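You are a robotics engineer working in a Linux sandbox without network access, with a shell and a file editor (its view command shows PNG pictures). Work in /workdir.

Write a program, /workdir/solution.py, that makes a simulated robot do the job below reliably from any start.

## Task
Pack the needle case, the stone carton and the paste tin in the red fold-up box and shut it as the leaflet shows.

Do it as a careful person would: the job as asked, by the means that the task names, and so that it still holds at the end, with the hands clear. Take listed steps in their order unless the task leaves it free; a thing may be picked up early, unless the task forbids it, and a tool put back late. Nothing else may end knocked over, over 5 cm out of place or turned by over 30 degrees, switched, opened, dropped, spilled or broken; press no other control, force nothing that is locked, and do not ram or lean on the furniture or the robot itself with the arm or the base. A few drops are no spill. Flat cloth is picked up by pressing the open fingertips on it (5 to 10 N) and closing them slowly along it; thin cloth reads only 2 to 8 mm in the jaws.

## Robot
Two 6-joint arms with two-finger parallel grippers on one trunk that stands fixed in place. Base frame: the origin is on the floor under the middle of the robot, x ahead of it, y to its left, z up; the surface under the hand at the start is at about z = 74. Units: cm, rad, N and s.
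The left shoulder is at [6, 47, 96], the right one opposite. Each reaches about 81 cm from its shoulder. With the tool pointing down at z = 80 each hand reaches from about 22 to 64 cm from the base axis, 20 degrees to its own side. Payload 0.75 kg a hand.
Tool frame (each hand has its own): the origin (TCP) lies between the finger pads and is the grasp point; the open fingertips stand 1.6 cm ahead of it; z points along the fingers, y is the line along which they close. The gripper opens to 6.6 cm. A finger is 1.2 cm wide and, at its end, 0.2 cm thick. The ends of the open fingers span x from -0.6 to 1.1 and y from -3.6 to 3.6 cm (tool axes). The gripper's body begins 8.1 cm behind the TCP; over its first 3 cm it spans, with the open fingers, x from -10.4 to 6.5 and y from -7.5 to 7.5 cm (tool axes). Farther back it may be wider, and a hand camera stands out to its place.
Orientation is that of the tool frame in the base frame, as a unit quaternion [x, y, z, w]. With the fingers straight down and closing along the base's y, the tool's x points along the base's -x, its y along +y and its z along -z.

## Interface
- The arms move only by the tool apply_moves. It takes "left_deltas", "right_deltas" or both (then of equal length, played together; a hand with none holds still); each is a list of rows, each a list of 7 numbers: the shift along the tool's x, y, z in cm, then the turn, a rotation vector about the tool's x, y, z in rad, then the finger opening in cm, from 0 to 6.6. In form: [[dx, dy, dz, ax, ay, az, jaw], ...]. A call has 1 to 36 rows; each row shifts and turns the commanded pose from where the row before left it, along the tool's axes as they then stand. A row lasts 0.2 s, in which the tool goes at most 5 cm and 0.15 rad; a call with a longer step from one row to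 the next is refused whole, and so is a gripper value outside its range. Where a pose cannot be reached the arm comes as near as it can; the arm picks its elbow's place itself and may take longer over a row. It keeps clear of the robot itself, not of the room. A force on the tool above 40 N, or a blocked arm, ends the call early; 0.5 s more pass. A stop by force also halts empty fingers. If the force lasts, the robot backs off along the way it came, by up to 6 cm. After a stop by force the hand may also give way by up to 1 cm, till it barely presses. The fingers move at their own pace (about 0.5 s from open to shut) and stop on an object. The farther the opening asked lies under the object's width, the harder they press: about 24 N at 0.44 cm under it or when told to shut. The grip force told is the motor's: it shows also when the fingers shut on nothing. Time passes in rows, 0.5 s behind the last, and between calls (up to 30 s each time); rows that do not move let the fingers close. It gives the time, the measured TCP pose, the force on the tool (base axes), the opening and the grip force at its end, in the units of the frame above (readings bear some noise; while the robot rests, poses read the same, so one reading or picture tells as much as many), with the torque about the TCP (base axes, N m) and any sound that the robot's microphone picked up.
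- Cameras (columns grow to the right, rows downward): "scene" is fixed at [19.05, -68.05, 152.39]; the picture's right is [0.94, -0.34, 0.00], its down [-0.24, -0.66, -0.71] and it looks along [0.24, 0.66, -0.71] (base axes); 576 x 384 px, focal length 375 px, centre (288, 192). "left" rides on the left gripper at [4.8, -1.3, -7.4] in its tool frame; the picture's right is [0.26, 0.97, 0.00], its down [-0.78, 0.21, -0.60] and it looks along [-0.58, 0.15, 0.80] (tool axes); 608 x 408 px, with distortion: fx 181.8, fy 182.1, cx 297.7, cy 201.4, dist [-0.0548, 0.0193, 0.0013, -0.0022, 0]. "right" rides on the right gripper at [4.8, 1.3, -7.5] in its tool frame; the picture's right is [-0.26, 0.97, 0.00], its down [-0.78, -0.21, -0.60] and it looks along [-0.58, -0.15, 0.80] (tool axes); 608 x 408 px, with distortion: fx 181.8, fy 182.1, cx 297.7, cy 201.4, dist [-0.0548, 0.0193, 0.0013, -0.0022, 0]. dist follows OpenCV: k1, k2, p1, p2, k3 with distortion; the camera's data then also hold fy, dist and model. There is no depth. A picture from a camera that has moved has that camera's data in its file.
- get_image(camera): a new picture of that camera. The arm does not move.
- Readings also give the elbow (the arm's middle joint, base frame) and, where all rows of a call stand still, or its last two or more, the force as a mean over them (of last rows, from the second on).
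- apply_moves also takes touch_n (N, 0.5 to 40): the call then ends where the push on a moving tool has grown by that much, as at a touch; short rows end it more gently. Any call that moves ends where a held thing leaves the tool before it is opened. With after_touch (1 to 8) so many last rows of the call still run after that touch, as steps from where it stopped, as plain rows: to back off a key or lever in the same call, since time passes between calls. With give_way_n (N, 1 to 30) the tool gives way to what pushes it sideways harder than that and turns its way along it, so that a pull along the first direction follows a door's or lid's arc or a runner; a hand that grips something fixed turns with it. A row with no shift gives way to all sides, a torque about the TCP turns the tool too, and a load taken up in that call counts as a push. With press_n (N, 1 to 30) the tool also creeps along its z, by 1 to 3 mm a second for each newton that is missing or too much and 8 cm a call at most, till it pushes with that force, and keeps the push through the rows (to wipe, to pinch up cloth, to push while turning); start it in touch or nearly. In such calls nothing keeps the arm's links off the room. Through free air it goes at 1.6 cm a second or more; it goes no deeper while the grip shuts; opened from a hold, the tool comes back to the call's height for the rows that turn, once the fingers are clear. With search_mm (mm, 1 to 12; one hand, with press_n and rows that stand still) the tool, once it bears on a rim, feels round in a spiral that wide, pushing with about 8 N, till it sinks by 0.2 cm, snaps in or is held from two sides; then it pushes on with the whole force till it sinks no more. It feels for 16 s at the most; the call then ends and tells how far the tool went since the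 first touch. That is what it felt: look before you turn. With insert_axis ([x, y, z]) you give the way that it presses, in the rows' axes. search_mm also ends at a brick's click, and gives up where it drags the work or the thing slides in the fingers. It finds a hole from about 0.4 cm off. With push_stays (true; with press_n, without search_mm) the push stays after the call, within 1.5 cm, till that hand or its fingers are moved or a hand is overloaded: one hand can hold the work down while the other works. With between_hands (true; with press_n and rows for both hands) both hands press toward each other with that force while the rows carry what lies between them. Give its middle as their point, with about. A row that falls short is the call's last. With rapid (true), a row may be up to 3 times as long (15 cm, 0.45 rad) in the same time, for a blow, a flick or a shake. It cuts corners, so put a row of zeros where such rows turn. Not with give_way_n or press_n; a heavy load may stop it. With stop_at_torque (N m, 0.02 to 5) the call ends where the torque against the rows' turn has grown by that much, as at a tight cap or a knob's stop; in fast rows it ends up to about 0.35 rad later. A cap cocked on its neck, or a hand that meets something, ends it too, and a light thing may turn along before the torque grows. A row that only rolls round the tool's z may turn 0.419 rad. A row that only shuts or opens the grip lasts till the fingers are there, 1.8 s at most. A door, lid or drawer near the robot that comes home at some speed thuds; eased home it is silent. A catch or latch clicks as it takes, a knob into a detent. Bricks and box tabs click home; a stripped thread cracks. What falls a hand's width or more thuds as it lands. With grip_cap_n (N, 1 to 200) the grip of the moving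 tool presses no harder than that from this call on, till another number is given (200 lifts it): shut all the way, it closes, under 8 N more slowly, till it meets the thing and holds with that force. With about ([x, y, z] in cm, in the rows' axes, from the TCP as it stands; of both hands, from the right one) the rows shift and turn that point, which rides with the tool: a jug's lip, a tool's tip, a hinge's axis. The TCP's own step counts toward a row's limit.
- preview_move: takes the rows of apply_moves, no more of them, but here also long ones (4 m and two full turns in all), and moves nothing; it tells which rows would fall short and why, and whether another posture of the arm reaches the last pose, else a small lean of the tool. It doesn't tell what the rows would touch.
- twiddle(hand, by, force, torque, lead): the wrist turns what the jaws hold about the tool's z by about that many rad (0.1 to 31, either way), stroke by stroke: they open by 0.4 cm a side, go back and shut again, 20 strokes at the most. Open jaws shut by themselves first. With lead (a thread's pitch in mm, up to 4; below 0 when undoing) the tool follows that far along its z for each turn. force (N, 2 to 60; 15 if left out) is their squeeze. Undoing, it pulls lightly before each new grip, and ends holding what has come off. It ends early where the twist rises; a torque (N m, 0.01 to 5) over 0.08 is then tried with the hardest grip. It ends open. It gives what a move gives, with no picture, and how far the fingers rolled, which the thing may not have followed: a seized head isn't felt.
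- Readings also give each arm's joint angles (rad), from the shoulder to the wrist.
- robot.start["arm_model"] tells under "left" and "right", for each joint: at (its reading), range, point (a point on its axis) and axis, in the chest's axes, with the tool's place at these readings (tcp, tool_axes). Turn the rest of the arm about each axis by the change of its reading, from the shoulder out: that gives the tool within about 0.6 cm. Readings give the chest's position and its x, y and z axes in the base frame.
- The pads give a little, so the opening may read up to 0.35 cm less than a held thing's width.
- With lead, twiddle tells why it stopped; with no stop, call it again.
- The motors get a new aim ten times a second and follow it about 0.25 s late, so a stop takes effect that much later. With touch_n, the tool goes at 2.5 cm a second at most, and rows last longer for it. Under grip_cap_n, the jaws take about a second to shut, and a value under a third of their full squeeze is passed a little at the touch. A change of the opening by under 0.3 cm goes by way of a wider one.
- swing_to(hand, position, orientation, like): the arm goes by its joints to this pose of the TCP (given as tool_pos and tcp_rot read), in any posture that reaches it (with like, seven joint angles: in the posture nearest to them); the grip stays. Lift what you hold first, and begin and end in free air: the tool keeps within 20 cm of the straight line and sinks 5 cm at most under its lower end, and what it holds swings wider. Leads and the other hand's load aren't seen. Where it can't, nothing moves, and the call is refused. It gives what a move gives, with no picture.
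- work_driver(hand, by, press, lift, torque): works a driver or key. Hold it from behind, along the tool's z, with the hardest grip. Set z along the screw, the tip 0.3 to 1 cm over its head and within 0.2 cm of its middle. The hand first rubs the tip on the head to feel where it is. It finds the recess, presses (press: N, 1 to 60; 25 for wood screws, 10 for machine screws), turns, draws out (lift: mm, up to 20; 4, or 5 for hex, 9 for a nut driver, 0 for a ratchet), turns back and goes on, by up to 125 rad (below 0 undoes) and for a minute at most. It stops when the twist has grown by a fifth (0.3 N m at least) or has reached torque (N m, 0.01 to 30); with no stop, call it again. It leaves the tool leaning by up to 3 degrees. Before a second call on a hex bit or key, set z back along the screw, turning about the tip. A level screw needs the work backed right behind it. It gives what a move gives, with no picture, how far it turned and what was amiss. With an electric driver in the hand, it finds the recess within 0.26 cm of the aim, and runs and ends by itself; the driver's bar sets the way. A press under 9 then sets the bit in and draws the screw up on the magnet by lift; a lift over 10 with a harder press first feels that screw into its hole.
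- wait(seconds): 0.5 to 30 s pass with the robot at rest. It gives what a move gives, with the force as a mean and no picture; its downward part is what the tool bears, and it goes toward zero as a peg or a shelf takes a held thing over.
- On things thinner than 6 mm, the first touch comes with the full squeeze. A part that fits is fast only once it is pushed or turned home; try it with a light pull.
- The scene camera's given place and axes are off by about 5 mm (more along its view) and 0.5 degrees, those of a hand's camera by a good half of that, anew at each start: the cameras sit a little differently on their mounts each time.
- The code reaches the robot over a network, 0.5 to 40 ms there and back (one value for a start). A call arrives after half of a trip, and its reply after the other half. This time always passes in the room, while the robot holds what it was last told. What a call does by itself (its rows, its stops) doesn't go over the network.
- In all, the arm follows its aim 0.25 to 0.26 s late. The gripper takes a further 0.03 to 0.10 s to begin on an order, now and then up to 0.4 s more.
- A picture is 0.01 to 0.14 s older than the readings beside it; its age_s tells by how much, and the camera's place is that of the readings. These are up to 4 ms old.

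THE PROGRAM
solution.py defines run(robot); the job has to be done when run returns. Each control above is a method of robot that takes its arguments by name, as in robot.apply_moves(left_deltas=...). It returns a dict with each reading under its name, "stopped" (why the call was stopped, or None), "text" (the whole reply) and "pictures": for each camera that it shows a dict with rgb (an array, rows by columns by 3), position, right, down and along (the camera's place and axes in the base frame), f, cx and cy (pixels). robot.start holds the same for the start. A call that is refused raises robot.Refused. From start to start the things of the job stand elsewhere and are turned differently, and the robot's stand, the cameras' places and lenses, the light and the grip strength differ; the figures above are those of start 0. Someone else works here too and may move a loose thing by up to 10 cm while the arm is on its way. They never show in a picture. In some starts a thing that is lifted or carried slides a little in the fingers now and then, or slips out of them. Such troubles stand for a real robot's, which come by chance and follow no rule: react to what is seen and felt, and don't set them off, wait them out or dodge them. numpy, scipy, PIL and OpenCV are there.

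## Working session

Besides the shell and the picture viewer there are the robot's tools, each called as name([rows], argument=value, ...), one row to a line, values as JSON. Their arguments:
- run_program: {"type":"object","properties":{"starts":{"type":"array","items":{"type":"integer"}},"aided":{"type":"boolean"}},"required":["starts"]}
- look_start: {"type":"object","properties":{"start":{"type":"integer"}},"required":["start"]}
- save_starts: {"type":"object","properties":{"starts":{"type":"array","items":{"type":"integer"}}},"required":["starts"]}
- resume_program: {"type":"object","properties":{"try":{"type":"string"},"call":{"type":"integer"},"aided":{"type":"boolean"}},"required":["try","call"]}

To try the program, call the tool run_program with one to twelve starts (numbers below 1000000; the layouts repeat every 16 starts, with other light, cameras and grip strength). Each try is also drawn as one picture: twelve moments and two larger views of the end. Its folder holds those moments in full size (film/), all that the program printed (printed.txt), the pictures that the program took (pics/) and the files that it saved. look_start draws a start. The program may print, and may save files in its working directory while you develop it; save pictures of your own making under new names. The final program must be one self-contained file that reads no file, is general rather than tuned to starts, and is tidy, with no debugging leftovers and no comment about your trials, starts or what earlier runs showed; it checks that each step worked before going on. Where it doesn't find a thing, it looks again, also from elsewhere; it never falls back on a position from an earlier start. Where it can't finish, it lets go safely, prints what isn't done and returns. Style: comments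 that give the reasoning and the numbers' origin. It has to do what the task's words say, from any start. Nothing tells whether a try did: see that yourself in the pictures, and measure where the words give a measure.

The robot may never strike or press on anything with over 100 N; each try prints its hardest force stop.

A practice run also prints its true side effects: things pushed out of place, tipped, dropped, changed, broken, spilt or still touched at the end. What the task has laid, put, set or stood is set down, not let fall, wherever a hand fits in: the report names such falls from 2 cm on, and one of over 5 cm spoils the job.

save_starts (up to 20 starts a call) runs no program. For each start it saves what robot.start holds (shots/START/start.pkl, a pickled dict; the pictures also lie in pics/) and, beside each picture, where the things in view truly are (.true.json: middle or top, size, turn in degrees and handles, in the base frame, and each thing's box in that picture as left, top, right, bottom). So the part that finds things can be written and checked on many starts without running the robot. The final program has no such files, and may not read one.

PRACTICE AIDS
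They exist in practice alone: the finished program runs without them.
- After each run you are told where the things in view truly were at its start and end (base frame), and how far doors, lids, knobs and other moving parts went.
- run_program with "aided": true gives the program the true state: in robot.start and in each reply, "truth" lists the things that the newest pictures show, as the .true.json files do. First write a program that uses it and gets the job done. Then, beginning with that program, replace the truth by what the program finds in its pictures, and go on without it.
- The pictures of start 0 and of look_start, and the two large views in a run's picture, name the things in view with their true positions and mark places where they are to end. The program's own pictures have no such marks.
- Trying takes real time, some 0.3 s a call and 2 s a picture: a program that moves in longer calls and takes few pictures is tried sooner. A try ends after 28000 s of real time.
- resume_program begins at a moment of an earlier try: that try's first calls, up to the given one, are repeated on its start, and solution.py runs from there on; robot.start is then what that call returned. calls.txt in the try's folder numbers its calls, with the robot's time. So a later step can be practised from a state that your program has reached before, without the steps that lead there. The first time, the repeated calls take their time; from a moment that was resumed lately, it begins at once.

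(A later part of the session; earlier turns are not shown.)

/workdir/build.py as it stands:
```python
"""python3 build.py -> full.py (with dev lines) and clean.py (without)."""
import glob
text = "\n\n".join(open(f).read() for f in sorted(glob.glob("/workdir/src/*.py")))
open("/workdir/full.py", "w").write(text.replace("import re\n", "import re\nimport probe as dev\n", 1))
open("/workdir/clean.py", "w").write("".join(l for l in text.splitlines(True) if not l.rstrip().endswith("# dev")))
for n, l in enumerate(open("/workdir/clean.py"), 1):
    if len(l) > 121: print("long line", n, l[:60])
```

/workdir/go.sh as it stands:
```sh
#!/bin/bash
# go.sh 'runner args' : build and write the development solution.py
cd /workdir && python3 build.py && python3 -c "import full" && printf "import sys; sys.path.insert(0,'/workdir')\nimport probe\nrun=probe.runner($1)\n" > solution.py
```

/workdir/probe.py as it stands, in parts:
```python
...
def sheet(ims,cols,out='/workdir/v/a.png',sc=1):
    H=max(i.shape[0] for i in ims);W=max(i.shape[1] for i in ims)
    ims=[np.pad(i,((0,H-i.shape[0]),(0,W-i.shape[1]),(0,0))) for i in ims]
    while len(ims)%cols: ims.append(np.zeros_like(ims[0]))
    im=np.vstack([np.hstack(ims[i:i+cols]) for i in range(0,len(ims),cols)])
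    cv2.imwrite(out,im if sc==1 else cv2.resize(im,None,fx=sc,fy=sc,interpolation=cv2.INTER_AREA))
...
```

run_program(starts=[32,35,38,39,40,45])

```text
start 32: the program ran to its end; ended at 1173 s after 537 calls; force stops 1, the hardest at 40 N; side effects: none; picture: runs/082_start32/film.png
truly, at the start (base frame, cm): needle case middle [61.8, 35.8, 74.9], turned -69.0 degrees; red fold-up box inside top [47.6, -3.3, 74.3], turned -172.0 degrees; stone carton middle [32.8, -36.1, 75.0], turned 52.0 degrees; paste tin middle [38.5, 33.5, 75.0], turned -27.0 degrees; red fold-up box middle [47.5, -3.1, 74.1], turned -172.0 degrees; red fold-up box right side middle [36.1, -4.7, 74.1], turned to 0.0 degrees (shut 90.0, open 0.0); red fold-up box right back ear middle [37.6, -15.6, 74.1], turned to 0.0 degrees (shut 90.0, open 0.0); red fold-up box inner wall middle [45.3, 13.2, 74.1], turned to 0.0 degrees (shut 90.0, open 0.0); red fold-up box wall top middle [45.6, 10.5, 74.1], turned to -0.0 degrees (shut 90.0, open 0.0); red fold-up box right front ear middle [34.5, 6.4, 74.1], turned to -0.0 degrees (shut 90.0, open 0.0); red fold-up box front wall middle [46.0, 7.8, 74.1], turned to -0.0 degrees (shut 90.0, open 0.0); red fold-up box back wall middle [49.1, -14.1, 74.1], turned to -0.0 degrees (shut 90.0, open 0.0); red fold-up box right lid wing middle [40.1, -26.3, 74.1], turned to 0.0 degrees (shut 90.0, open 0.0); red fold-up box left front ear middle [57.4, 9.6, 74.1], turned to -0.0 degrees (shut 90.0, open 0.0); red fold-up box lid middle [50.5, -24.6, 74.1], turned to 0.0 degrees (shut 90.0, open 0.0); red fold-up box left side middle [59.0, -1.5, 74.1], turned to 0.0 degrees (shut 90.0, open 0.0)
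truly, at the end (base frame, cm): red fold-up box wall top middle [38.8, 11.8, 79.0], turned to 90.2 degrees (shut 90.0, open 0.0); red fold-up box front wall middle [38.8, 12.2, 76.6], turned to 89.4 degrees (shut 90.0, open 0.0); red fold-up box inner wall middle [38.8, 11.5, 76.6], turned to 88.9 degrees (shut 90.0, open 0.0); red fold-up box lid flap middle [38.8, 11.0, 76.6], turned to 86.0 degrees (shut 90.0, open 0.0); red fold-up box lid middle [38.7, 2.8, 78.7], turned to 93.7 degrees (shut 90.0, open 0.0); red fold-up box back wall middle [38.7, -5.3, 76.6], turned to 87.7 degrees (shut 90.0, open 0.0); red fold-up box right side middle [29.6, 3.5, 76.6], turned to 89.7 degrees (shut 90.0, open 0.0); red fold-up box right lid wing middle [30.0, 3.1, 76.9], turned to 89.1 degrees (shut 90.0, open 0.0); red fold-up box left side middle [47.9, 3.4, 76.6], turned to 89.6 degrees (shut 90.0, open 0.0)
truly, parts that move: red fold-up box right side turns from 90 (shut) to 0 (open) degrees: 0 at the start, 0 to 154.9 on the way, 89.7 at the end; red fold-up box right back ear turns from 90 (shut) to 0 (open) degrees: 0 at the start, -59 to 156.3 on the way, 91.4 at the end; red fold-up box inner wall turns from 90 (shut) to 0 (open) degrees: 0 at the start, 0 to 131.2 on the way, 88.9 at the end; red fold-up box wall top turns from 90 (shut) to 0 (open) degrees: -0 at the start, -0 to 94.9 on the way, 90.2 at the end; red fold-up box right front ear turns from 90 (shut) to 0 (open) degrees: -0 at the start, -59 to 135.8 on the way, 89.6 at the end; red fold-up box front wall turns from 90 (shut) to 0 (open) degrees: -0 at the start, -5.5 to 90.6 on the way, 89.4 at the end; red fold-up box back wall turns from 90 (shut) to 0 (open) degrees: -0 at the start, -1.1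 to 90.6 on the way, 87.7 at the end; red fold-up box right lid wing turns from 90 (shut) to 0 (open) degrees: 0 at the start, 0 to 149.7 on the way, 89.1 at the end
The three things are packed and the box is shut.

start 35: the program ran to its end; ended at 837 s after 341 calls; force stops 0; side effects: none; picture: runs/082_start35/film.png
truly, at the start (base frame, cm): needle case middle [58.2, 40.7, 74.9], turned 146.0 degrees; red fold-up box inside top [40.6, 18.0, 74.3], turned -155.0 degrees; stone carton middle [61.3, -28.5, 75.0], turned 70.0 degrees; paste tin middle [27.8, 49.3, 75.0], turned -165.0 degrees; red fold-up box middle [40.5, 18.1, 74.1], turned -155.0 degrees; red fold-up box right back ear middle [34.8, 3.2, 74.1], turned to 0.0 degrees (shut 90.0, open 0.0); red fold-up box right side middle [30.1, 13.2, 74.1], turned to 0.0 degrees (shut 90.0, open 0.0); red fold-up box right lid wing middle [40.4, -6.2, 74.1], turned to 0.0 degrees (shut 90.0, open 0.0); red fold-up box back wall middle [45.3, 8.1, 74.1], turned to -0.0 degrees (shut 90.0, open 0.0); red fold-up box lid middle [49.8, -1.4, 74.1], turned to 0.0 degrees (shut 90.0, open 0.0); red fold-up box right front ear middle [25.3, 23.4, 74.1], turned to -0.0 degrees (shut 90.0, open 0.0); red fold-up box inner wall middle [33.5, 33.0, 74.1], turned to 0.0 degrees (shut 90.0, open 0.0); red fold-up box wall top middle [34.6, 30.6, 74.1], turned to -0.0 degrees (shut 90.0, open 0.0); red fold-up box front wall middle [35.8, 28.1, 74.1], turned to -0.0 degrees (shut 90.0, open 0.0); red fold-up box left front ear middle [46.2, 33.2, 74.1], turned to -0.0 degrees (shut 90.0, open 0.0); red fold-up box lid flap middle [54.1, -10.6, 74.1], turned to 0.0 degrees (shut 90.0, open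 0.0)
truly, at the end (base frame, cm): red fold-up box wall top middle [37.4, 11.5, 79.0], turned to 85.8 degrees (shut 90.0, open 0.0); red fold-up box front wall middle [37.4, 11.8, 76.6], turned to 89.4 degrees (shut 90.0, open 0.0); red fold-up box inner wall middle [37.4, 11.1, 76.6], turned to 93.3 degrees (shut 90.0, open 0.0); red fold-up box lid flap middle [37.4, 10.6, 76.6], turned to 86.0 degrees (shut 90.0, open 0.0); red fold-up box back wall middle [37.0, -5.6, 76.6], turned to 87.7 degrees (shut 90.0, open 0.0); red fold-up box lid middle [37.2, 2.4, 78.7], turned to 93.8 degrees (shut 90.0, open 0.0); red fold-up box right side middle [28.1, 3.3, 76.6], turned to 89.4 degrees (shut 90.0, open 0.0); red fold-up box left side middle [46.4, 2.9, 76.6], turned to 89.4 degrees (shut 90.0, open 0.0)
truly, parts that move: red fold-up box right back ear turns from 90 (shut) to 0 (open) degrees: 0 at the start, -70.5 to 156.4 on the way, 89.6 at the end; red fold-up box right side turns from 90 (shut) to 0 (open) degrees: 0 at the start, 0 to 158.3 on the way, 89.4 at the end; red fold-up box right lid wing turns from 90 (shut) to 0 (open) degrees: 0 at the start, 0 to 150.6 on the way, 89.3 at the end; red fold-up box back wall turns from 90 (shut) to 0 (open) degrees: -0 at the start, -1.7 to 90.6 on the way, 87.7 at the end; red fold-up box lid turns from 90 (shut) to 0 (open) degrees: 0 at the start, -2.9 to 93.8 on the way, 93.8 at the end; red fold-up box right front ear turns from 90 (shut) to 0 (open) degrees: -0 at the start, -70.5 to 132.3 on the way, 89.6 at the end; red fold-up box inner wall turns from 90 (shut) to 0 (open) degrees: 0 at the start, 0 to 122.4 on the way, 93.3 at the end; red fold-up box wall top turns from 90 (shut) to 0 (open)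 degrees: -0 at the start, -0 to 88.8 on the way, 85.8 at the end
The three things are packed and the box is shut.

start 38: the program ran to its end; ended at 896 s after 398 calls; force stops 0; side effects: none; picture: runs/082_start38/film.png
truly, at the start (base frame, cm): needle case middle [48.3, 40.8, 74.9], turned -31.0 degrees; red fold-up box inside top [43.1, 3.5, 74.3], turned -168.0 degrees; stone carton middle [46.3, -38.0, 75.0], turned 141.0 degrees; paste tin middle [36.6, 36.3, 75.0], turned -40.0 degrees; red fold-up box middle [43.1, 3.7, 74.1], turned -168.0 degrees; red fold-up box right back ear middle [34.0, -9.4, 74.1], turned to 0.0 degrees (shut 90.0, open 0.0); red fold-up box right side middle [31.8, 1.4, 74.1], turned to 0.0 degrees (shut 90.0, open 0.0); red fold-up box back wall middle [45.3, -7.2, 74.1], turned to -0.0 degrees (shut 90.0, open 0.0); red fold-up box inner wall middle [39.8, 19.9, 74.1], turned to 0.0 degrees (shut 90.0, open 0.0); red fold-up box wall top middle [40.3, 17.2, 74.1], turned to -0.0 degrees (shut 90.0, open 0.0); red fold-up box front wall middle [40.9, 14.5, 74.1], turned to -0.0 degrees (shut 90.0, open 0.0); red fold-up box right lid wing middle [37.2, -19.9, 74.1], turned to 0.0 degrees (shut 90.0, open 0.0); red fold-up box right front ear middle [29.5, 12.4, 74.1], turned to -0.0 degrees (shut 90.0, open 0.0); red fold-up box left front ear middle [52.1, 17.0, 74.1], turned to -0.0 degrees (shut 90.0, open 0.0); red fold-up box lid middle [47.5, -17.5, 74.1], turned to 0.0 degrees (shut 90.0, open 0.0); red fold-up box left back ear middle [56.6, -4.8, 74.1], turned to 0.0 degrees (shut 90.0, open 0.0)
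truly, at the end (base frame, cm): red fold-up box wall top middle [38.8, 11.5, 79.0], turned to 90.4 degrees (shut 90.0, open 0.0); red fold-up box front wall middle [38.8, 11.9, 76.6], turned to 89.4 degrees (shut 90.0, open 0.0); red fold-up box lid flap middle [38.8, 10.7, 76.4], turned to 85.2 degrees (shut 90.0, open 0.0); red fold-up box back wall middle [38.9, -5.6, 76.6], turned to 87.5 degrees (shut 90.0, open 0.0); red fold-up box lid middle [38.9, 2.5, 78.7], turned to 94.5 degrees (shut 90.0, open 0.0); red fold-up box right side middle [29.7, 3.1, 76.6], turned to 89.6 degrees (shut 90.0, open 0.0); red fold-up box right lid wing middle [30.1, 2.7, 76.8], turned to 88.3 degrees (shut 90.0, open 0.0); red fold-up box left side middle [48.0, 3.3, 76.6], turned to 89.6 degrees (shut 90.0, open 0.0)
truly, parts that move: red fold-up box right back ear turns from 90 (shut) to 0 (open) degrees: 0 at the start, -63.6 to 155.6 on the way, 89.7 at the end; red fold-up box right side turns from 90 (shut) to 0 (open) degrees: 0 at the start, 0 to 156.3 on the way, 89.6 at the end; red fold-up box back wall turns from 90 (shut) to 0 (open) degrees: -0 at the start, -1.7 to 90.6 on the way, 87.5 at the end; red fold-up box inner wall turns from 90 (shut) to 0 (open) degrees: 0 at the start, 0 to 135.5 on the way, 88.8 at the end; red fold-up box wall top turns from 90 (shut) to 0 (open) degrees: -0 at the start, -0 to 92.9 on the way, 90.4 at the end; red fold-up box front wall turns from 90 (shut) to 0 (open) degrees: -0 at the start, -7.7 to 90.5 on the way, 89.4 at the end; red fold-up box right lid wing turns from 90 (shut) to 0 (open) degrees: 0 at the start, 0 to 148.7 on the way, 88.3 at the end; red fold-up box right front ear turns from 90 (shut) to 0 (open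) degrees: -0 at the start, -63.6 to 134.4 on the way, 89.6 at the end
The three things are packed and the box is shut.

start 39: the program ran to its end; ended at 851 s after 351 calls; force stops 0; side effects: none; picture: runs/082_start39/film.png
truly, at the start (base frame, cm): needle case middle [55.8, 36.1, 74.9], turned 55.0 degrees; red fold-up box inside top [42.3, 5.7, 74.3], turned -168.0 degrees; stone carton middle [49.1, -45.3, 75.0], turned 44.0 degrees; paste tin middle [41.7, 33.9, 75.0], turned -173.0 degrees; red fold-up box middle [42.2, 5.9, 74.1], turned -168.0 degrees; red fold-up box right back ear middle [33.3, -7.4, 74.1], turned to 0.0 degrees (shut 90.0, open 0.0); red fold-up box right side middle [30.9, 3.4, 74.1], turned to 0.0 degrees (shut 90.0, open 0.0); red fold-up box right lid wing middle [36.7, -17.8, 74.1], turned to 0.0 degrees (shut 90.0, open 0.0); red fold-up box back wall middle [44.6, -4.9, 74.1], turned to -0.0 degrees (shut 90.0, open 0.0); red fold-up box inner wall middle [38.7, 22.0, 74.1], turned to 0.0 degrees (shut 90.0, open 0.0); red fold-up box wall top middle [39.2, 19.4, 74.1], turned to -0.0 degrees (shut 90.0, open 0.0); red fold-up box lid middle [46.9, -15.2, 74.1], turned to 0.0 degrees (shut 90.0, open 0.0); red fold-up box left front ear middle [51.1, 19.4, 74.1], turned to -0.0 degrees (shut 90.0, open 0.0); red fold-up box right front ear middle [28.5, 14.4, 74.1], turned to -0.0 degrees (shut 90.0, open 0.0); red fold-up box front wall middle [39.8, 16.7, 74.1], turned to -0.0 degrees (shut 90.0, open 0.0); red fold-up box lid flap middle [49.1, -25.1, 74.1], turned to 0.0 degrees (shut 90.0, open 0.0)
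truly, at the end (base frame, cm): red fold-up box middle [39.8, 4.4, 74.1], turned 179.0 degrees; red fold-up box wall top middle [40.0, 12.7, 79.0], turned to 86.1 degrees (shut 90.0, open 0.0); red fold-up box front wall middle [40.0, 13.1, 76.6], turned to 89.4 degrees (shut 90.0, open 0.0); red fold-up box inner wall middle [39.9, 12.3, 76.6], turned to 93.0 degrees (shut 90.0, open 0.0); red fold-up box lid middle [39.7, 3.7, 78.6], turned to 94.6 degrees (shut 90.0, open 0.0); red fold-up box right side middle [30.6, 4.6, 76.6], turned to 89.6 degrees (shut 90.0, open 0.0); red fold-up box back wall middle [39.6, -4.4, 76.6], turned to 87.7 degrees (shut 90.0, open 0.0); red fold-up box right lid wing middle [31.0, 4.1, 76.8], turned to 89.3 degrees (shut 90.0, open 0.0); red fold-up box left side middle [48.9, 4.2, 76.6], turned to 89.6 degrees (shut 90.0, open 0.0)
truly, parts that move: red fold-up box right back ear turns from 90 (shut) to 0 (open) degrees: 0 at the start, -63.2 to 154.1 on the way, 90 at the end; red fold-up box right side turns from 90 (shut) to 0 (open) degrees: 0 at the start, 0 to 156.2 on the way, 89.6 at the end; red fold-up box right lid wing turns from 90 (shut) to 0 (open) degrees: 0 at the start, 0 to 150.7 on the way, 89.3 at the end; red fold-up box back wall turns from 90 (shut) to 0 (open) degrees: -0 at the start, -1.6 to 90.6 on the way, 87.7 at the end; red fold-up box inner wall turns from 90 (shut) to 0 (open) degrees: 0 at the start, 0 to 123.5 on the way, 93 at the end; red fold-up box wall top turns from 90 (shut) to 0 (open) degrees: -0 at the start, -0 to 88.8 on the way, 86.1 at the end; red fold-up box lid turns from 90 (shut) to 0 (open) degrees: 0 at the start, -2.9 to 94.7 on the way, 94.6 at the end; red fold-up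 box left front ear turns from 90 (shut) to 0 (open) degrees: -0 at the start, -39 to 130.9 on the way, 89.6 at the end
The three things are packed and the box is shut.

start 40: the program ran to its end; ended at 884 s after 382 calls; force stops 0; side effects: none; picture: runs/082_start40/film.png
truly, at the start (base frame, cm): needle case middle [31.0, 43.8, 74.9], turned -97.0 degrees; red fold-up box inside top [45.5, 10.3, 74.3], turned 180.0 degrees; stone carton middle [44.4, -32.9, 75.0], turned -178.0 degrees; paste tin middle [28.1, 30.7, 75.0], turned 120.0 degrees; red fold-up box middle [45.5, 10.5, 74.1], turned 180.0 degrees; red fold-up box right front ear middle [34.1, 21.9, 74.1], turned to -0.0 degrees (shut 90.0, open 0.0); red fold-up box inner wall middle [45.7, 27.0, 74.1], turned to 0.0 degrees (shut 90.0, open 0.0); red fold-up box wall top middle [45.6, 24.3, 74.1], turned to -0.0 degrees (shut 90.0, open 0.0); red fold-up box front wall middle [45.6, 21.6, 74.1], turned to -0.0 degrees (shut 90.0, open 0.0); red fold-up box right back ear middle [33.9, -0.4, 74.1], turned to 0.0 degrees (shut 90.0, open 0.0); red fold-up box right lid wing middle [34.8, -11.3, 74.1], turned to 0.0 degrees (shut 90.0, open 0.0); red fold-up box right side middle [33.9, 10.6, 74.1], turned to 0.0 degrees (shut 90.0, open 0.0); red fold-up box back wall middle [45.4, -0.6, 74.1], turned to -0.0 degrees (shut 90.0, open 0.0); red fold-up box left front ear middle [57.2, 21.7, 74.1], turned to -0.0 degrees (shut 90.0, open 0.0); red fold-up box lid middle [45.3, -11.1, 74.1], turned to 0.0 degrees (shut 90.0, open 0.0); red fold-up box lid flap middle [45.2, -21.2, 74.1], turned to 0.0 degrees (shut 90.0, open 0.0)
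truly, at the end (base frame, cm): red fold-up box middle [39.2, 4.4, 74.1], turned 178.0 degrees; red fold-up box wall top middle [39.6, 12.7, 79.0], turned to 88.0 degrees (shut 90.0, open 0.0); red fold-up box front wall middle [39.6, 13.1, 76.6], turned to 89.4 degrees (shut 90.0, open 0.0); red fold-up box lid flap middle [39.5, 11.9, 76.4], turned to 85.3 degrees (shut 90.0, open 0.0); red fold-up box lid middle [39.2, 3.7, 78.7], turned to 94.4 degrees (shut 90.0, open 0.0); red fold-up box right side middle [30.1, 4.8, 76.6], turned to 89.6 degrees (shut 90.0, open 0.0); red fold-up box right lid wing middle [30.5, 4.3, 76.8], turned to 89.0 degrees (shut 90.0, open 0.0); red fold-up box back wall middle [38.9, -4.4, 76.6], turned to 87.5 degrees (shut 90.0, open 0.0); red fold-up box left side middle [48.4, 4.0, 76.6], turned to 89.6 degrees (shut 90.0, open 0.0)
truly, parts that move: red fold-up box right front ear turns from 90 (shut) to 0 (open) degrees: -0 at the start, -67 to 133 on the way, 89.6 at the end; red fold-up box inner wall turns from 90 (shut) to 0 (open) degrees: 0 at the start, 0 to 126.6 on the way, 91.2 at the end; red fold-up box wall top turns from 90 (shut) to 0 (open) degrees: -0 at the start, -0 to 90.1 on the way, 88 at the end; red fold-up box front wall turns from 90 (shut) to 0 (open) degrees: -0 at the start, -5.8 to 90.6 on the way, 89.4 at the end; red fold-up box right back ear turns from 90 (shut) to 0 (open) degrees: 0 at the start, -67 to 155.8 on the way, 89.5 at the end; red fold-up box right lid wing turns from 90 (shut) to 0 (open) degrees: 0 at the start, 0 to 150.1 on the way, 89 at the end; red fold-up box right side turns from 90 (shut) to 0 (open) degrees: 0 at the start, -0.1 to 157.4 on the way, 89.6 at the end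; red fold-up box back wall turns from 90 (shut) to 0 (open) degrees: -0 at the start, -1.4 to 90.6 on the way, 87.5 at the end
The three things are packed and the box is shut.

start 45: the program ran to its end; ended at 853 s after 345 calls; force stops 0; side effects: none; picture: runs/082_start45/film.png
truly, at the start (base frame, cm): needle case middle [42.9, 42.9, 74.9], turned -117.0 degrees; red fold-up box inside top [34.3, -4.3, 74.3], turned -19.0 degrees; stone carton middle [28.3, -50.7, 75.0], turned -93.0 degrees; paste tin middle [31.7, 38.6, 75.0], turned -74.0 degrees; red fold-up box middle [34.2, -4.4, 74.1], turned -19.0 degrees; red fold-up box front wall middle [30.6, -14.9, 74.1], turned to -0.0 degrees (shut 90.0, open 0.0); red fold-up box wall top middle [29.7, -17.5, 74.1], turned to -0.0 degrees (shut 90.0, open 0.0); red fold-up box right side middle [45.1, -8.2, 74.1], turned to 0.0 degrees (shut 90.0, open 0.0); red fold-up box right front ear middle [41.4, -18.8, 74.1], turned to -0.0 degrees (shut 90.0, open 0.0); red fold-up box inner wall middle [28.8, -20.0, 74.1], turned to 0.0 degrees (shut 90.0, open 0.0); red fold-up box left lid wing middle [31.5, 19.8, 74.1], turned to 0.0 degrees (shut 90.0, open 0.0); red fold-up box left side middle [23.3, -0.6, 74.1], turned to 0.0 degrees (shut 90.0, open 0.0); red fold-up box left back ear middle [27.0, 9.8, 74.1], turned to 0.0 degrees (shut 90.0, open 0.0); red fold-up box left front ear middle [19.6, -11.2, 74.1], turned to -0.0 degrees (shut 90.0, open 0.0); red fold-up box back wall middle [37.9, 6.0, 74.1], turned to -0.0 degrees (shut 90.0, open 0.0); red fold-up box lid middle [41.3, 16.0, 74.1], turned to 0.0 degrees (shut 90.0, open 0.0)
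truly, at the end (base frame, cm): red fold-up box wall top middle [38.7, -12.2, 79.0], turned to 86.4 degrees (shut 90.0, open 0.0); red fold-up box front wall middle [38.7, -12.5, 76.6], turned to 89.4 degrees (shut 90.0, open 0.0); red fold-up box inner wall middle [38.6, -11.8, 76.6], turned to 92.8 degrees (shut 90.0, open 0.0); red fold-up box lid middle [38.1, -3.1, 78.7], turned to 93.9 degrees (shut 90.0, open 0.0); red fold-up box back wall middle [37.6, 4.9, 76.6], turned to 87.5 degrees (shut 90.0, open 0.0); red fold-up box left side middle [29.0, -4.4, 76.6], turned to 89.4 degrees (shut 90.0, open 0.0); red fold-up box left lid wing middle [29.4, -3.9, 76.9], turned to 89.0 degrees (shut 90.0, open 0.0); red fold-up box right side middle [47.3, -3.3, 76.6], turned to 89.4 degrees (shut 90.0, open 0.0)
truly, parts that move: red fold-up box front wall turns from 90 (shut) to 0 (open) degrees: -0 at the start, -8.3 to 90.5 on the way, 89.4 at the end; red fold-up box wall top turns from 90 (shut) to 0 (open) degrees: -0 at the start, -0 to 88.6 on the way, 86.4 at the end; red fold-up box right side turns from 90 (shut) to 0 (open) degrees: 0 at the start, -0.1 to 148.1 on the way, 89.4 at the end; red fold-up box right front ear turns from 90 (shut) to 0 (open) degrees: -0 at the start, -33.6 to 131.3 on the way, 89.6 at the end; red fold-up box inner wall turns from 90 (shut) to 0 (open) degrees: 0 at the start, 0 to 122.1 on the way, 92.8 at the end; red fold-up box left lid wing turns from 90 (shut) to 0 (open) degrees: 0 at the start, 0 to 150.6 on the way, 89 at the end; red fold-up box left side turns from 90 (shut) to 0 (open) degrees: 0 at the start, 0 to 158.9 on the way, 89.4 at the end; red fold-up box left back ear turns from 90 (shut) to 0 (open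) degrees: 0 at the start, -72.3 to 156.4 on the way, 89.5 at the end
The three things are packed and the box is shut.
```

```bash
cd /workdir; ls runs/082_start32; cat runs/082_start32/printed.txt; head -c 1500 runs/082_start32/calls.txt; grep -n -i -E "stop|force" runs/082_start32/calls.txt | head; ls runs/082_start32/pics | head -5;  ls runs/082_start32/pics | wc -l
```

```text
calls.txt
film
film.png
pics
printed.txt
solution.py
The three things are packed and the box is shut.
1 1.5 s swing_to
2 3.1 s swing_to
3 3.1 s get_image
4 3.4 s get_image
5 3.5 s get_image
6 6.9 s apply_moves
7 6.9 s get_image
8 11.5 s apply_moves
9 11.5 s get_image
10 17.3 s apply_moves
11 17.4 s get_image
12 20.5 s apply_moves
13 20.5 s get_image
14 28.1 s apply_moves
15 28.1 s get_image
16 34.2 s apply_moves
17 34.2 s get_image
18 36.2 s apply_moves
19 36.2 s get_image
20 38.2 s apply_moves
21 38.3 s get_image
22 40.6 s apply_moves
23 40.6 s get_image
24 44.0 s apply_moves
25 46.4 s apply_moves
26 46.4 s get_image
27 51.0 s apply_moves
28 51.0 s get_image
29 57.0 s apply_moves
30 57.0 s get_image
31 60.0 s apply_moves
32 60.0 s get_image
33 67.6 s apply_moves
34 67.7 s get_image
35 73.7 s apply_moves
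36 73.7 s get_image
37 75.8 s apply_moves
38 75.9 s get_image
39 78.0 s apply_moves
40 78.0 s get_image
41 80.3 s apply_moves
42 80.3 s get_image
43 83.7 s apply_moves
44 85.2 s get_image
45 85.5 s get_image
46 85.5 s get_image
47 85.9 s get_image
48 86.0 s get_image
49 86.0 s get_image
50 87.8 s apply_moves
51 87.9 s get_image
52 89.1 s apply_moves
53 89.1 s get_image
54 91.7 s apply_moves
55 95.1 s apply_moves
56 95.1 s get_image
57 96.3 s apply_moves
58 97.0 s apply_moves
59 99.4 s apply_moves
60 99.4 s get_image
61 101.4 s apply_moves
62 101.4 s get_image
63 102.6 s apply_moves
64 102.6 s get_image
65 105.2 s apply_moves
66 107.3 s apply_moves
67 107.4 s get_image
68 108.5 s apply_moves
69 109.3 s apply_moves
70 110.0 s apply_moves
71 112.6 s apply_moves
72 112.6 s get_im000_left.json
000_left.png
000_right.json
000_right.png
000_scene.json
232
```

View /workdir/runs/082_start32/film.png

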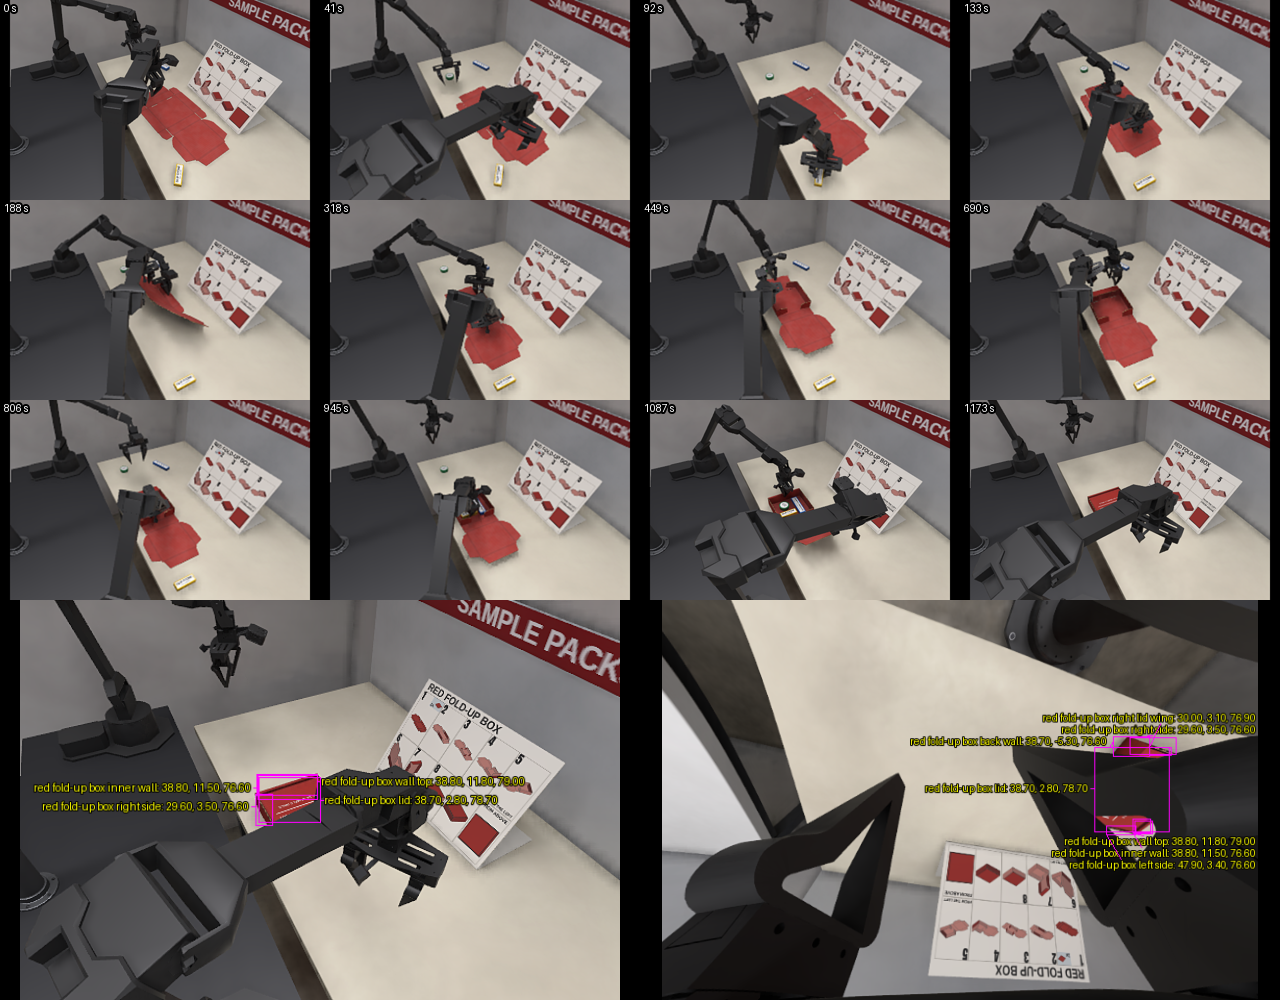

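```bash
cd /workdir && ./go.sh "last=6" && cat solution.py && python3 - <<'E'
import re
t=[l.split() for l in open('/workdir/runs/082_start32/calls.txt')]
print(' '.join(f"{a[0]}:{float(a[1]):.0f}" for a in t if a[3]=='wait'))
t=[l.split() for l in open('/workdir/runs/082_start38/calls.txt')]
print(' '.join(f"{a[0]}:{float(a[1]):.0f}" for a in t if a[3]=='wait'))
E
```

```text
import sys; sys.path.insert(0,'/workdir')
import probe
run=probe.runner(last=6)
94:161 107:188 118:219 129:250 152:300 158:324 172:360 176:381 181:395 185:414 211:463 216:484 411:861 428:896 480:995 489:1030 498:1074 506:1103 529:1160
96:159 109:185 120:216 131:246 150:293 157:317 174:354 179:376 184:390 188:409 214:458 219:479 269:584 286:618 346:722 355:758 364:802 372:830 392:884
```

run_program(starts=[32], aided=true)

```text
start 32: the program ran to its end; ended at 636 s after 281 calls; force stops 0; side effects: none; picture: runs/083_start32/film.png
truly, at the start (base frame, cm): needle case middle [61.8, 35.8, 74.9], turned -69.0 degrees; red fold-up box inside top [47.6, -3.3, 74.3], turned -172.0 degrees; stone carton middle [32.8, -36.1, 75.0], turned 52.0 degrees; paste tin middle [38.5, 33.5, 75.0], turned -27.0 degrees; red fold-up box middle [47.5, -3.1, 74.1], turned -172.0 degrees; red fold-up box right side middle [36.1, -4.7, 74.1], turned to 0.0 degrees (shut 90.0, open 0.0); red fold-up box right back ear middle [37.6, -15.6, 74.1], turned to 0.0 degrees (shut 90.0, open 0.0); red fold-up box inner wall middle [45.3, 13.2, 74.1], turned to 0.0 degrees (shut 90.0, open 0.0); red fold-up box wall top middle [45.6, 10.5, 74.1], turned to -0.0 degrees (shut 90.0, open 0.0); red fold-up box right front ear middle [34.5, 6.4, 74.1], turned to -0.0 degrees (shut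 90.0, open 0.0); red fold-up box front wall middle [46.0, 7.8, 74.1], turned to -0.0 degrees (shut 90.0, open 0.0); red fold-up box back wall middle [49.1, -14.1, 74.1], turned to -0.0 degrees (shut 90.0, open 0.0); red fold-up box right lid wing middle [40.1, -26.3, 74.1], turned to 0.0 degrees (shut 90.0, open 0.0); red fold-up box left front ear middle [57.4, 9.6, 74.1], turned to -0.0 degrees (shut 90.0, open 0.0); red fold-up box lid middle [50.5, -24.6, 74.1], turned to 0.0 degrees (shut 90.0, open 0.0); red fold-up box left side middle [59.0, -1.5, 74.1], turned to 0.0 degrees (shut 90.0, open 0.0)
truly, at the end (base frame, cm): needle case middle [61.8, 35.8, 74.9], turned -69.0 degrees; red fold-up box inside top [38.9, 3.1, 74.3], turned 177.0 degrees; stone carton middle [33.2, -39.6, 75.0], turned 1.0 degrees; paste tin middle [37.9, 42.5, 75.0], turned -2.0 degrees; red fold-up box middle [38.9, 3.3, 74.1], turned 177.0 degrees; red fold-up box wall top middle [39.3, 11.6, 78.9], turned to 91.0 degrees (shut 90.0, open 0.0); red fold-up box lid flap middle [37.3, -28.2, 77.0], turned to 0.3 degrees (shut 90.0, open 0.0); red fold-up box front wall middle [39.3, 11.9, 76.6], turned to 89.4 degrees (shut 90.0, open 0.0); red fold-up box inner wall middle [39.3, 11.2, 76.6], turned to 88.1 degrees (shut 90.0, open 0.0); red fold-up box lid middle [37.8, -18.2, 75.8], turned to -0.8 degrees (shut 90.0, open 0.0); red fold-up box left lid wing middle [48.3, -19.1, 75.9], turned to 1.1 degrees (shut 90.0, open 0.0); red fold-up box left side middle [48.0, 2.8, 76.6], turned to 89.4 degrees (shut 90.0, open 0.0); red fold-up box right lid wing middle [27.2, -18.0, 75.9], turned to 0.9 degrees (shut 90.0, open 0.0); red fold-up box right side middle [29.7, 3.7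, 76.6], turned to 89.4 degrees (shut 90.0, open 0.0); red fold-up box left back ear middle [44.9, -5.3, 76.6], turned to 92.0 degrees (shut 90.0, open 0.0); red fold-up box right back ear middle [32.0, -4.8, 76.6], turned to 89.6 degrees (shut 90.0, open 0.0)
truly, parts that move: red fold-up box right side turns from 90 (shut) to 0 (open) degrees: 0 at the start, -0.1 to 155.4 on the way, 89.4 at the end; red fold-up box right back ear turns from 90 (shut) to 0 (open) degrees: 0 at the start, -60.7 to 155.7 on the way, 89.6 at the end; red fold-up box inner wall turns from 90 (shut) to 0 (open) degrees: 0 at the start, 0 to 129.5 on the way, 88.1 at the end; red fold-up box wall top turns from 90 (shut) to 0 (open) degrees: -0 at the start, -0 to 92.7 on the way, 91 at the end; red fold-up box right front ear turns from 90 (shut) to 0 (open) degrees: -0 at the start, -60.8 to 136.3 on the way, 89.6 at the end; red fold-up box front wall turns from 90 (shut) to 0 (open) degrees: -0 at the start, -5.3 to 90.5 on the way, 89.4 at the end; red fold-up box back wall turns from 90 (shut) to 0 (open) degrees: -0 at the start, -0.9 to 29.3 on the way, 7.8 at the end; red fold-up box right lid wing turns from 90 (shut) to 0 (open) degrees: 0 at the start, 0 to 1.2 on the way, 0.9 at the end
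ok
```

```bash
cd /workdir && sed -n '/STAGE 4/,/STAGE 6/p' runs/083_start32/log.txt | cut -c1-170; awk '$1>=216 && $1<=411 {printf "%s:%d%s ", $1,$2,($4=="get_image"?"P":($4=="apply_moves"?"":substr($4,1,1)))}' runs/082_start32/calls.txt; echo; ls runs/082_start32/pics/*.png | sed 's/.*\///' | tr '\n' ' '
```

```text
STAGE 4 crease the front wall #189 t=426 real 360
  LOOK #196 t=439 votes 183/17 at [ 38.6   8.8 180.1] err 0.2 0.8 0 | 
  LOOK #199 t=441 votes 340/1 at [ 38.4   8.7 180.1] err 0.0 0.7 0 | 
  LOOK #218 t=497 votes 298/1 at [ 38.6   8.8 180.5] err 0.1 0.7 1 | inner 66(67) front 22(23)
CHECKPOINT 5 call 218
STAGE 5 lock the front wall #218 t=497 real 421
  LOOK #226 t=510 votes 196/7 at [ 38.5   2.9 180.3] err 0.2 0.6 0 | 
  LOOK #235 t=531 votes 97/1 at [ 38.4   2.8 180.5] err 0.3 0.5 1 | s+ 87(88) s- 87(87)
    . up [ 0.51 -0.05  3.74] w 6.6 F [ 3. -1.  3.] tilt 0
    . over [0.46 1.16 1.96] w 3.6 F [5. 6. 6.] tilt 0
    . squeeze [-0.41  0.32  1.85] w 1.51 F [11. 10.  0.] tilt 0
    . squeeze [-0.38  0.16  1.74] w 1.12 F [-11.  -7.   1.] tilt 0
    . home [-0.28  0.17  1.87] w 1.29 F [-8. -2. -1.] tilt 0
   [245 t=558] ['stopped in row 10 (left hand): the held thing left the tool; the commanded pose is now the measured one']
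   [247 t=560] ['stopped in row 1 (left hand): the held thing left the tool; the commanded pose is now the measured one']
    . jaw 0 [0.5  0.31 1.03] w 0.87 F [2. 3. 4.] tilt 0
    . jaw 1.3 [0.66 0.26 1.08] w 1.28 F [2. 3. 2.] tilt 0
    . jaw 0 [0.46 0.23 1.08] w 0.83 F [3. 4. 4.] tilt 0
    . jaw 1.5 [0.82 0.24 0.98] w 1.46 F [3. 3. 3.] tilt 0
    . jaw 0 [0.77 0.09 0.93] w 0.87 F [2. 0. 6.] tilt 0
   [258 t=579] ['heard: click, click']
    . jaw 1.3 [0.93 0.18 0.88] w 1.26 F [3. 3. 2.] tilt 0
  LOOK #271 t=610 votes 321/1 at [ 39.    3.8 177.9] err 0.1 0.6 1 | inner 94(88) top 88(91) fe+ 90(90) front 90(89) fe- 90(90)
CHECKPOINT 6 call 271
STAGE 6 crease the back wall #271 t=610 real 507
216:484w 217:486 218:488 219:492 220:492P 221:492P 222:495 223:498 224:501 225:502 226:502 227:505 228:505P 229:505P 230:508 231:512 232:513 233:516 234:517 235:519 236:519P 237:523 238:525 239:528 240:532 241:535 242:536 243:539 244:542 245:544 246:545 247:546 248:547 249:548 250:549 251:551 252:551 253:553 254:553 255:555 256:557 257:559 258:562 259:564 260:565 261:567 262:568 263:569 264:570 265:570 266:572 267:574 268:576 269:578 270:580 271:581 272:583 273:585 274:587 275:589 276:591 277:593 278:595 279:597 280:601 281:602s 282:603s 283:603P 284:603P 285:605 286:608 287:611 288:612 289:613 290:614 291:617 292:617P 293:617P 294:620 295:623 296:624 297:624P 298:628 299:631 300:634 301:638 302:640 303:641 304:644 305:647 306:649 307:651 308:653 309:655 310:657 311:659 312:660 313:662 314:664 315:666 316:668 317:669 318:671 319:672 320:675 321:677 322:680 323:682 324:683 325:685 326:687 327:689 328:694 329:694P 330:694P 331:696 332:699 333:702 334:703 335:704 336:705 337:707 338:707P 339:707P 340:710 341:711s 342:714 343:715 344:716s 345:716P 346:720 347:723 348:726 349:729 350:732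 351:733 352:736 353:739 354:741 355:743 356:745 357:747 358:749 359:751 360:752 361:755 362:757 363:758 364:760 365:762 366:764 367:764 368:767 369:769 370:771 371:773 372:775 373:777 374:779 375:781 376:785 377:785P 378:785P 379:788 380:791 381:794 382:795 383:795 384:798 385:798P 386:798P 387:802 388:805 389:806 390:806P 391:810 392:812 393:816 394:820 395:822 396:824 397:825 398:828 399:831 400:833 401:835 402:837 403:839 404:842 405:844 406:848 407:849s 408:853 409:854s 410:857 411:861w 
000_left.png 000_right.png 000_scene.png 003_scene.png 004_left.png 005_right.png 007_left.png 010_left.png 013_left.png 015_left.png 018_left.png 021_left.png 023_left.png 025_left.png 028_left.png 032_right.png 034_right.png 037_right.png 039_right.png 042_right.png 045_right.png 047_right.png 049_right.png 052_right.png 054_scene.png 055_left.png 056_right.png 057_scene.png 058_left.png 059_right.png 061_right.png 063_right.png 067_right.png 072_right.png 074_left.png 077_left.png 080_left.png 086_left.png 094_left.png 095_right.png 101_left.png 102_right.png 118_left.png 119_right.png 133_left.png 134_right.png 146_left.png 147_right.png 159_left.png 160_right.png 169_left.png 170_right.png 172_left.png 177_left.png 186_left.png 195_left.png 196_right.png 198_right.png 202_right.png 213_right.png 224_right.png 225_left.png 234_left.png 235_right.png 237_left.png 238_right.png 258_left.png 259_right.png 267_left.png 268_right.png 275_left.png 325_left.png 326_right.png 334_left.png 335_right.png 340_left.png 374_left.png 375_right.png 383_left.png 384_right.png 390_left.png 424_left.png 425_right.png 432_left.png 433_right.png 438_left.png 463_left.png 464_right.png 471_left.png 472_right.png 482_left.png 483_right.png 485_left.png 487_left.png 490_left.png 498_left.png 500_right.png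 502_right.png 505_right.png 509_right.png 511_left.png 513_left.png 516_left.png 521_left.png 523_left.png 524_right.png 536_right.png 537_scene.png 544_right.png 545_scene.png 553_right.png 554_scene.png 562_right.png 563_scene.png 585_left.png 586_right.png 
```

```bash
cd /workdir && python3 - <<'E'
import cv2,probe
ims=[]
for n in ['275_left','325_left','326_right','340_left','374_left','375_right','390_left','424_left','425_right','438_left','463_left','464_right']:
    im=cv2.imread(f'runs/082_start32/pics/{n}.png')[::-1,::-1].copy()
    cv2.putText(im,n,(5,20),0,.6,(0,255,0),2); ims.append(im[:300])
probe.sheet(ims,3,sc=0.85)
E
```

```text
(no output)
```

View /workdir/v/a.png

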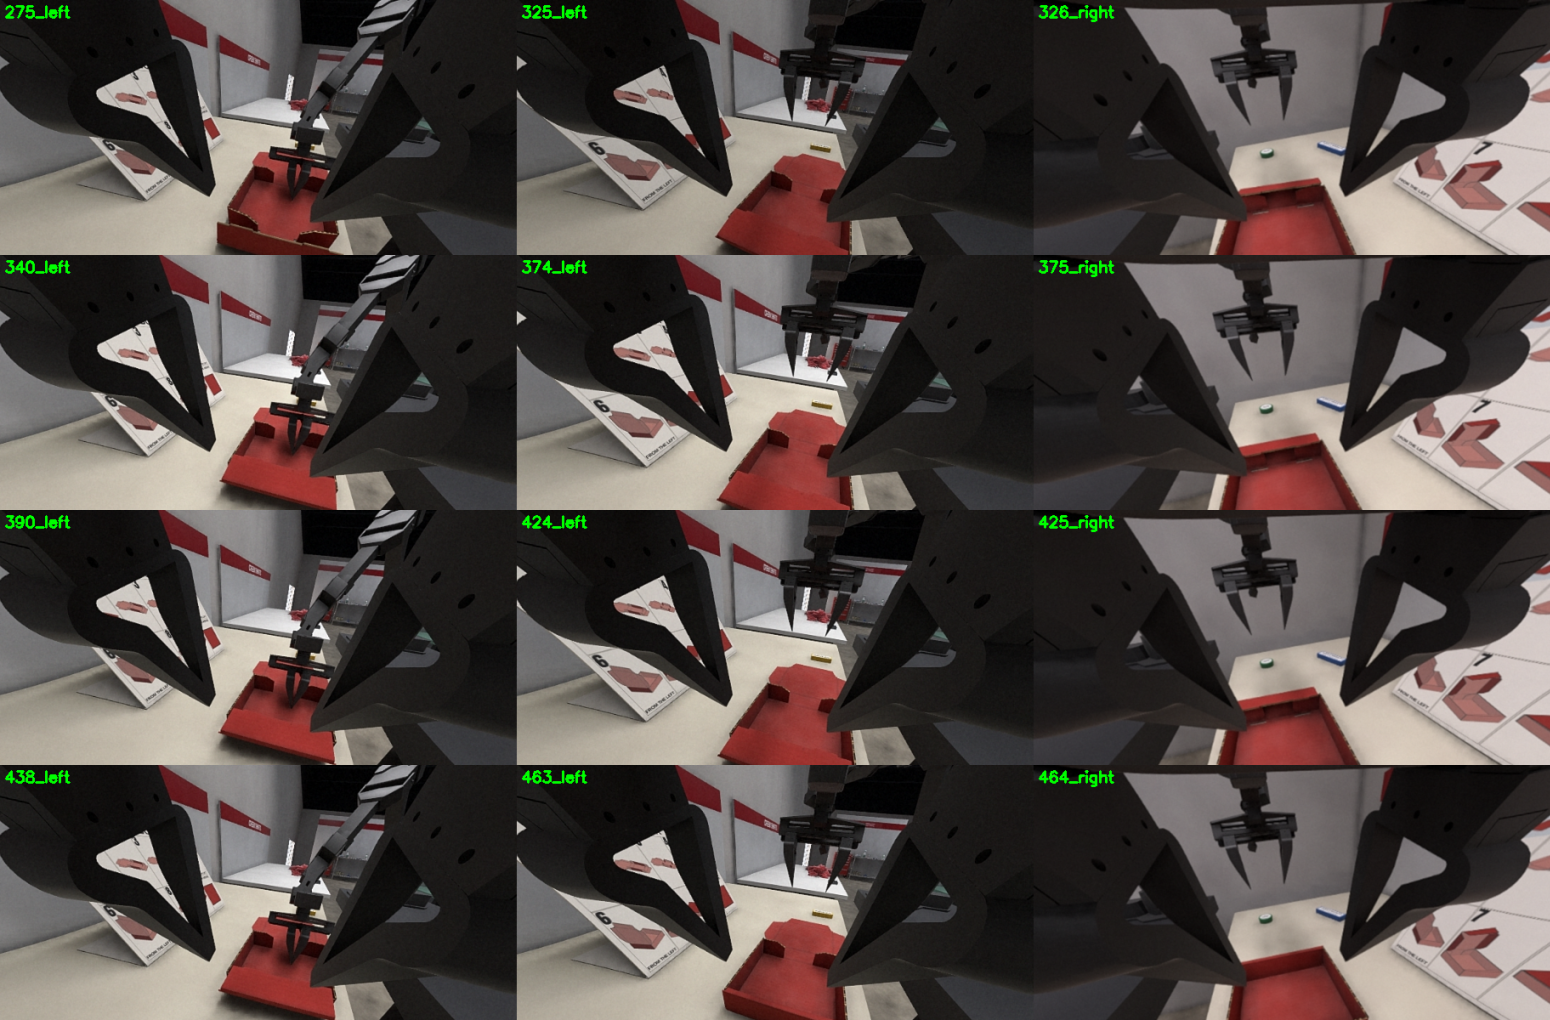

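```bash
cd /workdir && cat > rolls.py <<'E'
import sys,re,glob
rows=[]
for f in sorted(glob.glob('/workdir/runs/*/log.txt')):
    if not any(f.split('/')[-2].startswith(a) for a in sys.argv[1:]): continue
    cur=None; last=''
    for l in open(f):
        m=re.match(r'\s+\. (up|over|squeeze|home|jaw \S+) \[(.*?)\] w (\S+)',l)
        if m:
            v=[float(x) for x in m[2].split()]
            if m[1]=='up': cur=dict(run=f.split('/')[-2],sq=[],jaws=0,click=None,stops=0); rows.append(cur)
            if cur is None: continue
            if m[1]=='over': cur['over']=v
            if m[1]=='squeeze': cur['sq'].append((v[2],float(m[3])))
            if m[1]=='home': cur['home']=v
            if m[1].startswith('jaw'): cur['jaws']+=1; cur.setdefault('j',v)
        elif cur is not None:
            if 'click' in l and 'heard' in l and cur['click'] is None: cur['click']=cur['jaws']+1
            if 'stopped' in l: cur['stops']+=1
            if 'force' in l and 'stopped' in l: cur['force']=l.strip()[:90]
            if 'LOOK' in l: cur['look']=l.split('|')[-1].strip()[:60]; cur=None
for r in rows:
    if 'home' in r: print('%-12s over x%5.2f z%5.2f sq %-34s home x%5.2f z%5.2f j z%5.2f click %s stops %d %s'%(r['run'],r['over'][0],r['over'][2],' '.join('%.1f/%.1f'%s for s in r['sq'])[:34],r['home'][0],r['home'][2],r.get('j',[0,0,0])[2],r['click'],r['stops'],r.get('force','')))
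E
python3 rolls.py 06 07 08
```

```text
060_start25  over x 0.28 z 2.27 sq 0.7/1.7 1.1/1.3                    home x 0.18 z 0.51 j z 0.34 click 4 stops 1 
062_start16  over x 0.31 z 2.42 sq 1.4/1.9 1.9/1.1                    home x 0.05 z 1.70 j z 1.05 click 5 stops 2 
062_start18  over x 0.31 z 2.17 sq 0.7/1.5                            home x 0.03 z 0.23 j z 0.23 click 2 stops 1 
062_start20  over x 0.24 z 3.26 sq 2.9/2.9 2.7/2.2 2.5/1.6 2.4/1.1    home x 0.22 z 2.50 j z 1.82 click 4 stops 2 
062_start27  over x 0.14 z 2.46 sq 0.6/1.9 0.4/1.0                    home x 0.10 z 0.37 j z 0.35 click 1 stops 4 
068_start16  over x 0.27 z 3.28 sq 1.6/3.1 1.6/1.2                    home x 0.09 z 1.72 j z 1.77 click 2 stops 0 
076_start3   over x 0.66 z 5.05 sq 5.0/2.9 5.1/2.2 5.1/1.4            home x 0.43 z 5.21 j z 5.58 click None stops 0 
076_start3   over x 0.75 z 1.49 sq 2.6/1.5 1.1/1.1                    home x 0.04 z 0.81 j z 0.30 click 1 stops 1 
076_start6   over x 0.50 z 1.72 sq 2.5/2.1 1.7/2.1 1.7/2.1 1.8/2.0 1. home x-0.27 z 1.76 j z 1.86 click None stops 0 
076_start6   over x 0.84 z 1.21 sq 2.6/1.6 1.3/1.6 1.4/1.1            home x-0.32 z 1.39 j z 1.65 click 10 stops 0 
076_start8   over x 0.63 z 4.84 sq 5.0/3.0 5.0/2.2 5.1/1.5 5.1/1.1    home x 0.21 z 5.30 j z 5.71 click None stops 0 
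076_start8   over x 0.66 z 1.75 sq 2.7/2.0 1.8/2.0 1.8/1.9 1.8/1.9 1. home x-0.26 z 1.84 j z 2.20 click None stops 0 
076_start8   over x 1.02 z 1.54 sq 2.7/1.2                            home x-0.05 z 2.03 j z 2.38 click 2 stops 0 
078_start7   over x 0.32 z 2.19 sq 1.0/1.6 0.9/1.1                    home x-0.07 z 0.66 j z 0.56 click 2 stops 0 
079_start1   over x 0.46 z 1.87 sq 2.5/1.3                            home x-0.28 z 2.08 j z 2.73 click None stops 0 
079_start1   over x 0.59 z 1.47 sq 3.0/1.1                            home x-0.15 z 2.92 j z 3.03 click 2 stops 0 
079_start10  over x 0.67 z 1.88 sq 2.4/1.4                            home x-0.19 z 1.96 j z 1.78 click 6 stops 1 
079_start12  over x 0.82 z 1.86 sq 2.3/1.4                            home x-0.13 z 1.89 j z 1.66 click 6 stops 1 
079_start15  over x 0.51 z 1.86 sq 2.6/1.3                            home x-0.02 z 2.18 j z 1.89 click 4 stops 3 
080_start13  over x 0.58 z 1.78 sq 2.3/1.2                            home x-0.33 z 1.82 j z 1.35 click 6 stops 4 
080_start14  over x 0.09 z 2.15 sq 1.2/1.7 1.0/1.1                    home x 0.03 z 0.97 j z 0.51 click 2 stops 2 
080_start2   over x 0.34 z 2.23 sq 0.6/1.6 0.9/1.1                    home x 0.06 z 0.24 j z 0.29 click 2 stops 2 
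080_start5   over x 0.93 z 1.83 sq 2.3/1.4                            home x 0.02 z 1.86 j z 1.79 click 6 stops 1 
081_start0   over x 0.17 z 2.23 sq 1.1/1.9 0.9/0.8                    home x 0.03 z 0.45 j z 0.28 click 1 stops 1 
081_start11  over x 0.14 z 1.68 sq 2.6/1.4                            home x-0.01 z 1.88 j z 2.04 click 8 stops 2 
081_start4   over x 0.33 z 2.35 sq 0.5/1.7 0.4/1.1                    home x 0.24 z 0.41 j z 0.36 click 2 stops 2 
081_start9   over x 0.29 z 2.77 sq 2.3/2.4 1.5/1.6 1.3/1.1            home x 0.21 z 0.95 j z 0.57 click 2 stops 2 
083_start32  over x 0.46 z 1.96 sq 1.9/1.5 1.7/1.1                    home x-0.28 z 1.87 j z 1.03 click 6 stops 2 
```

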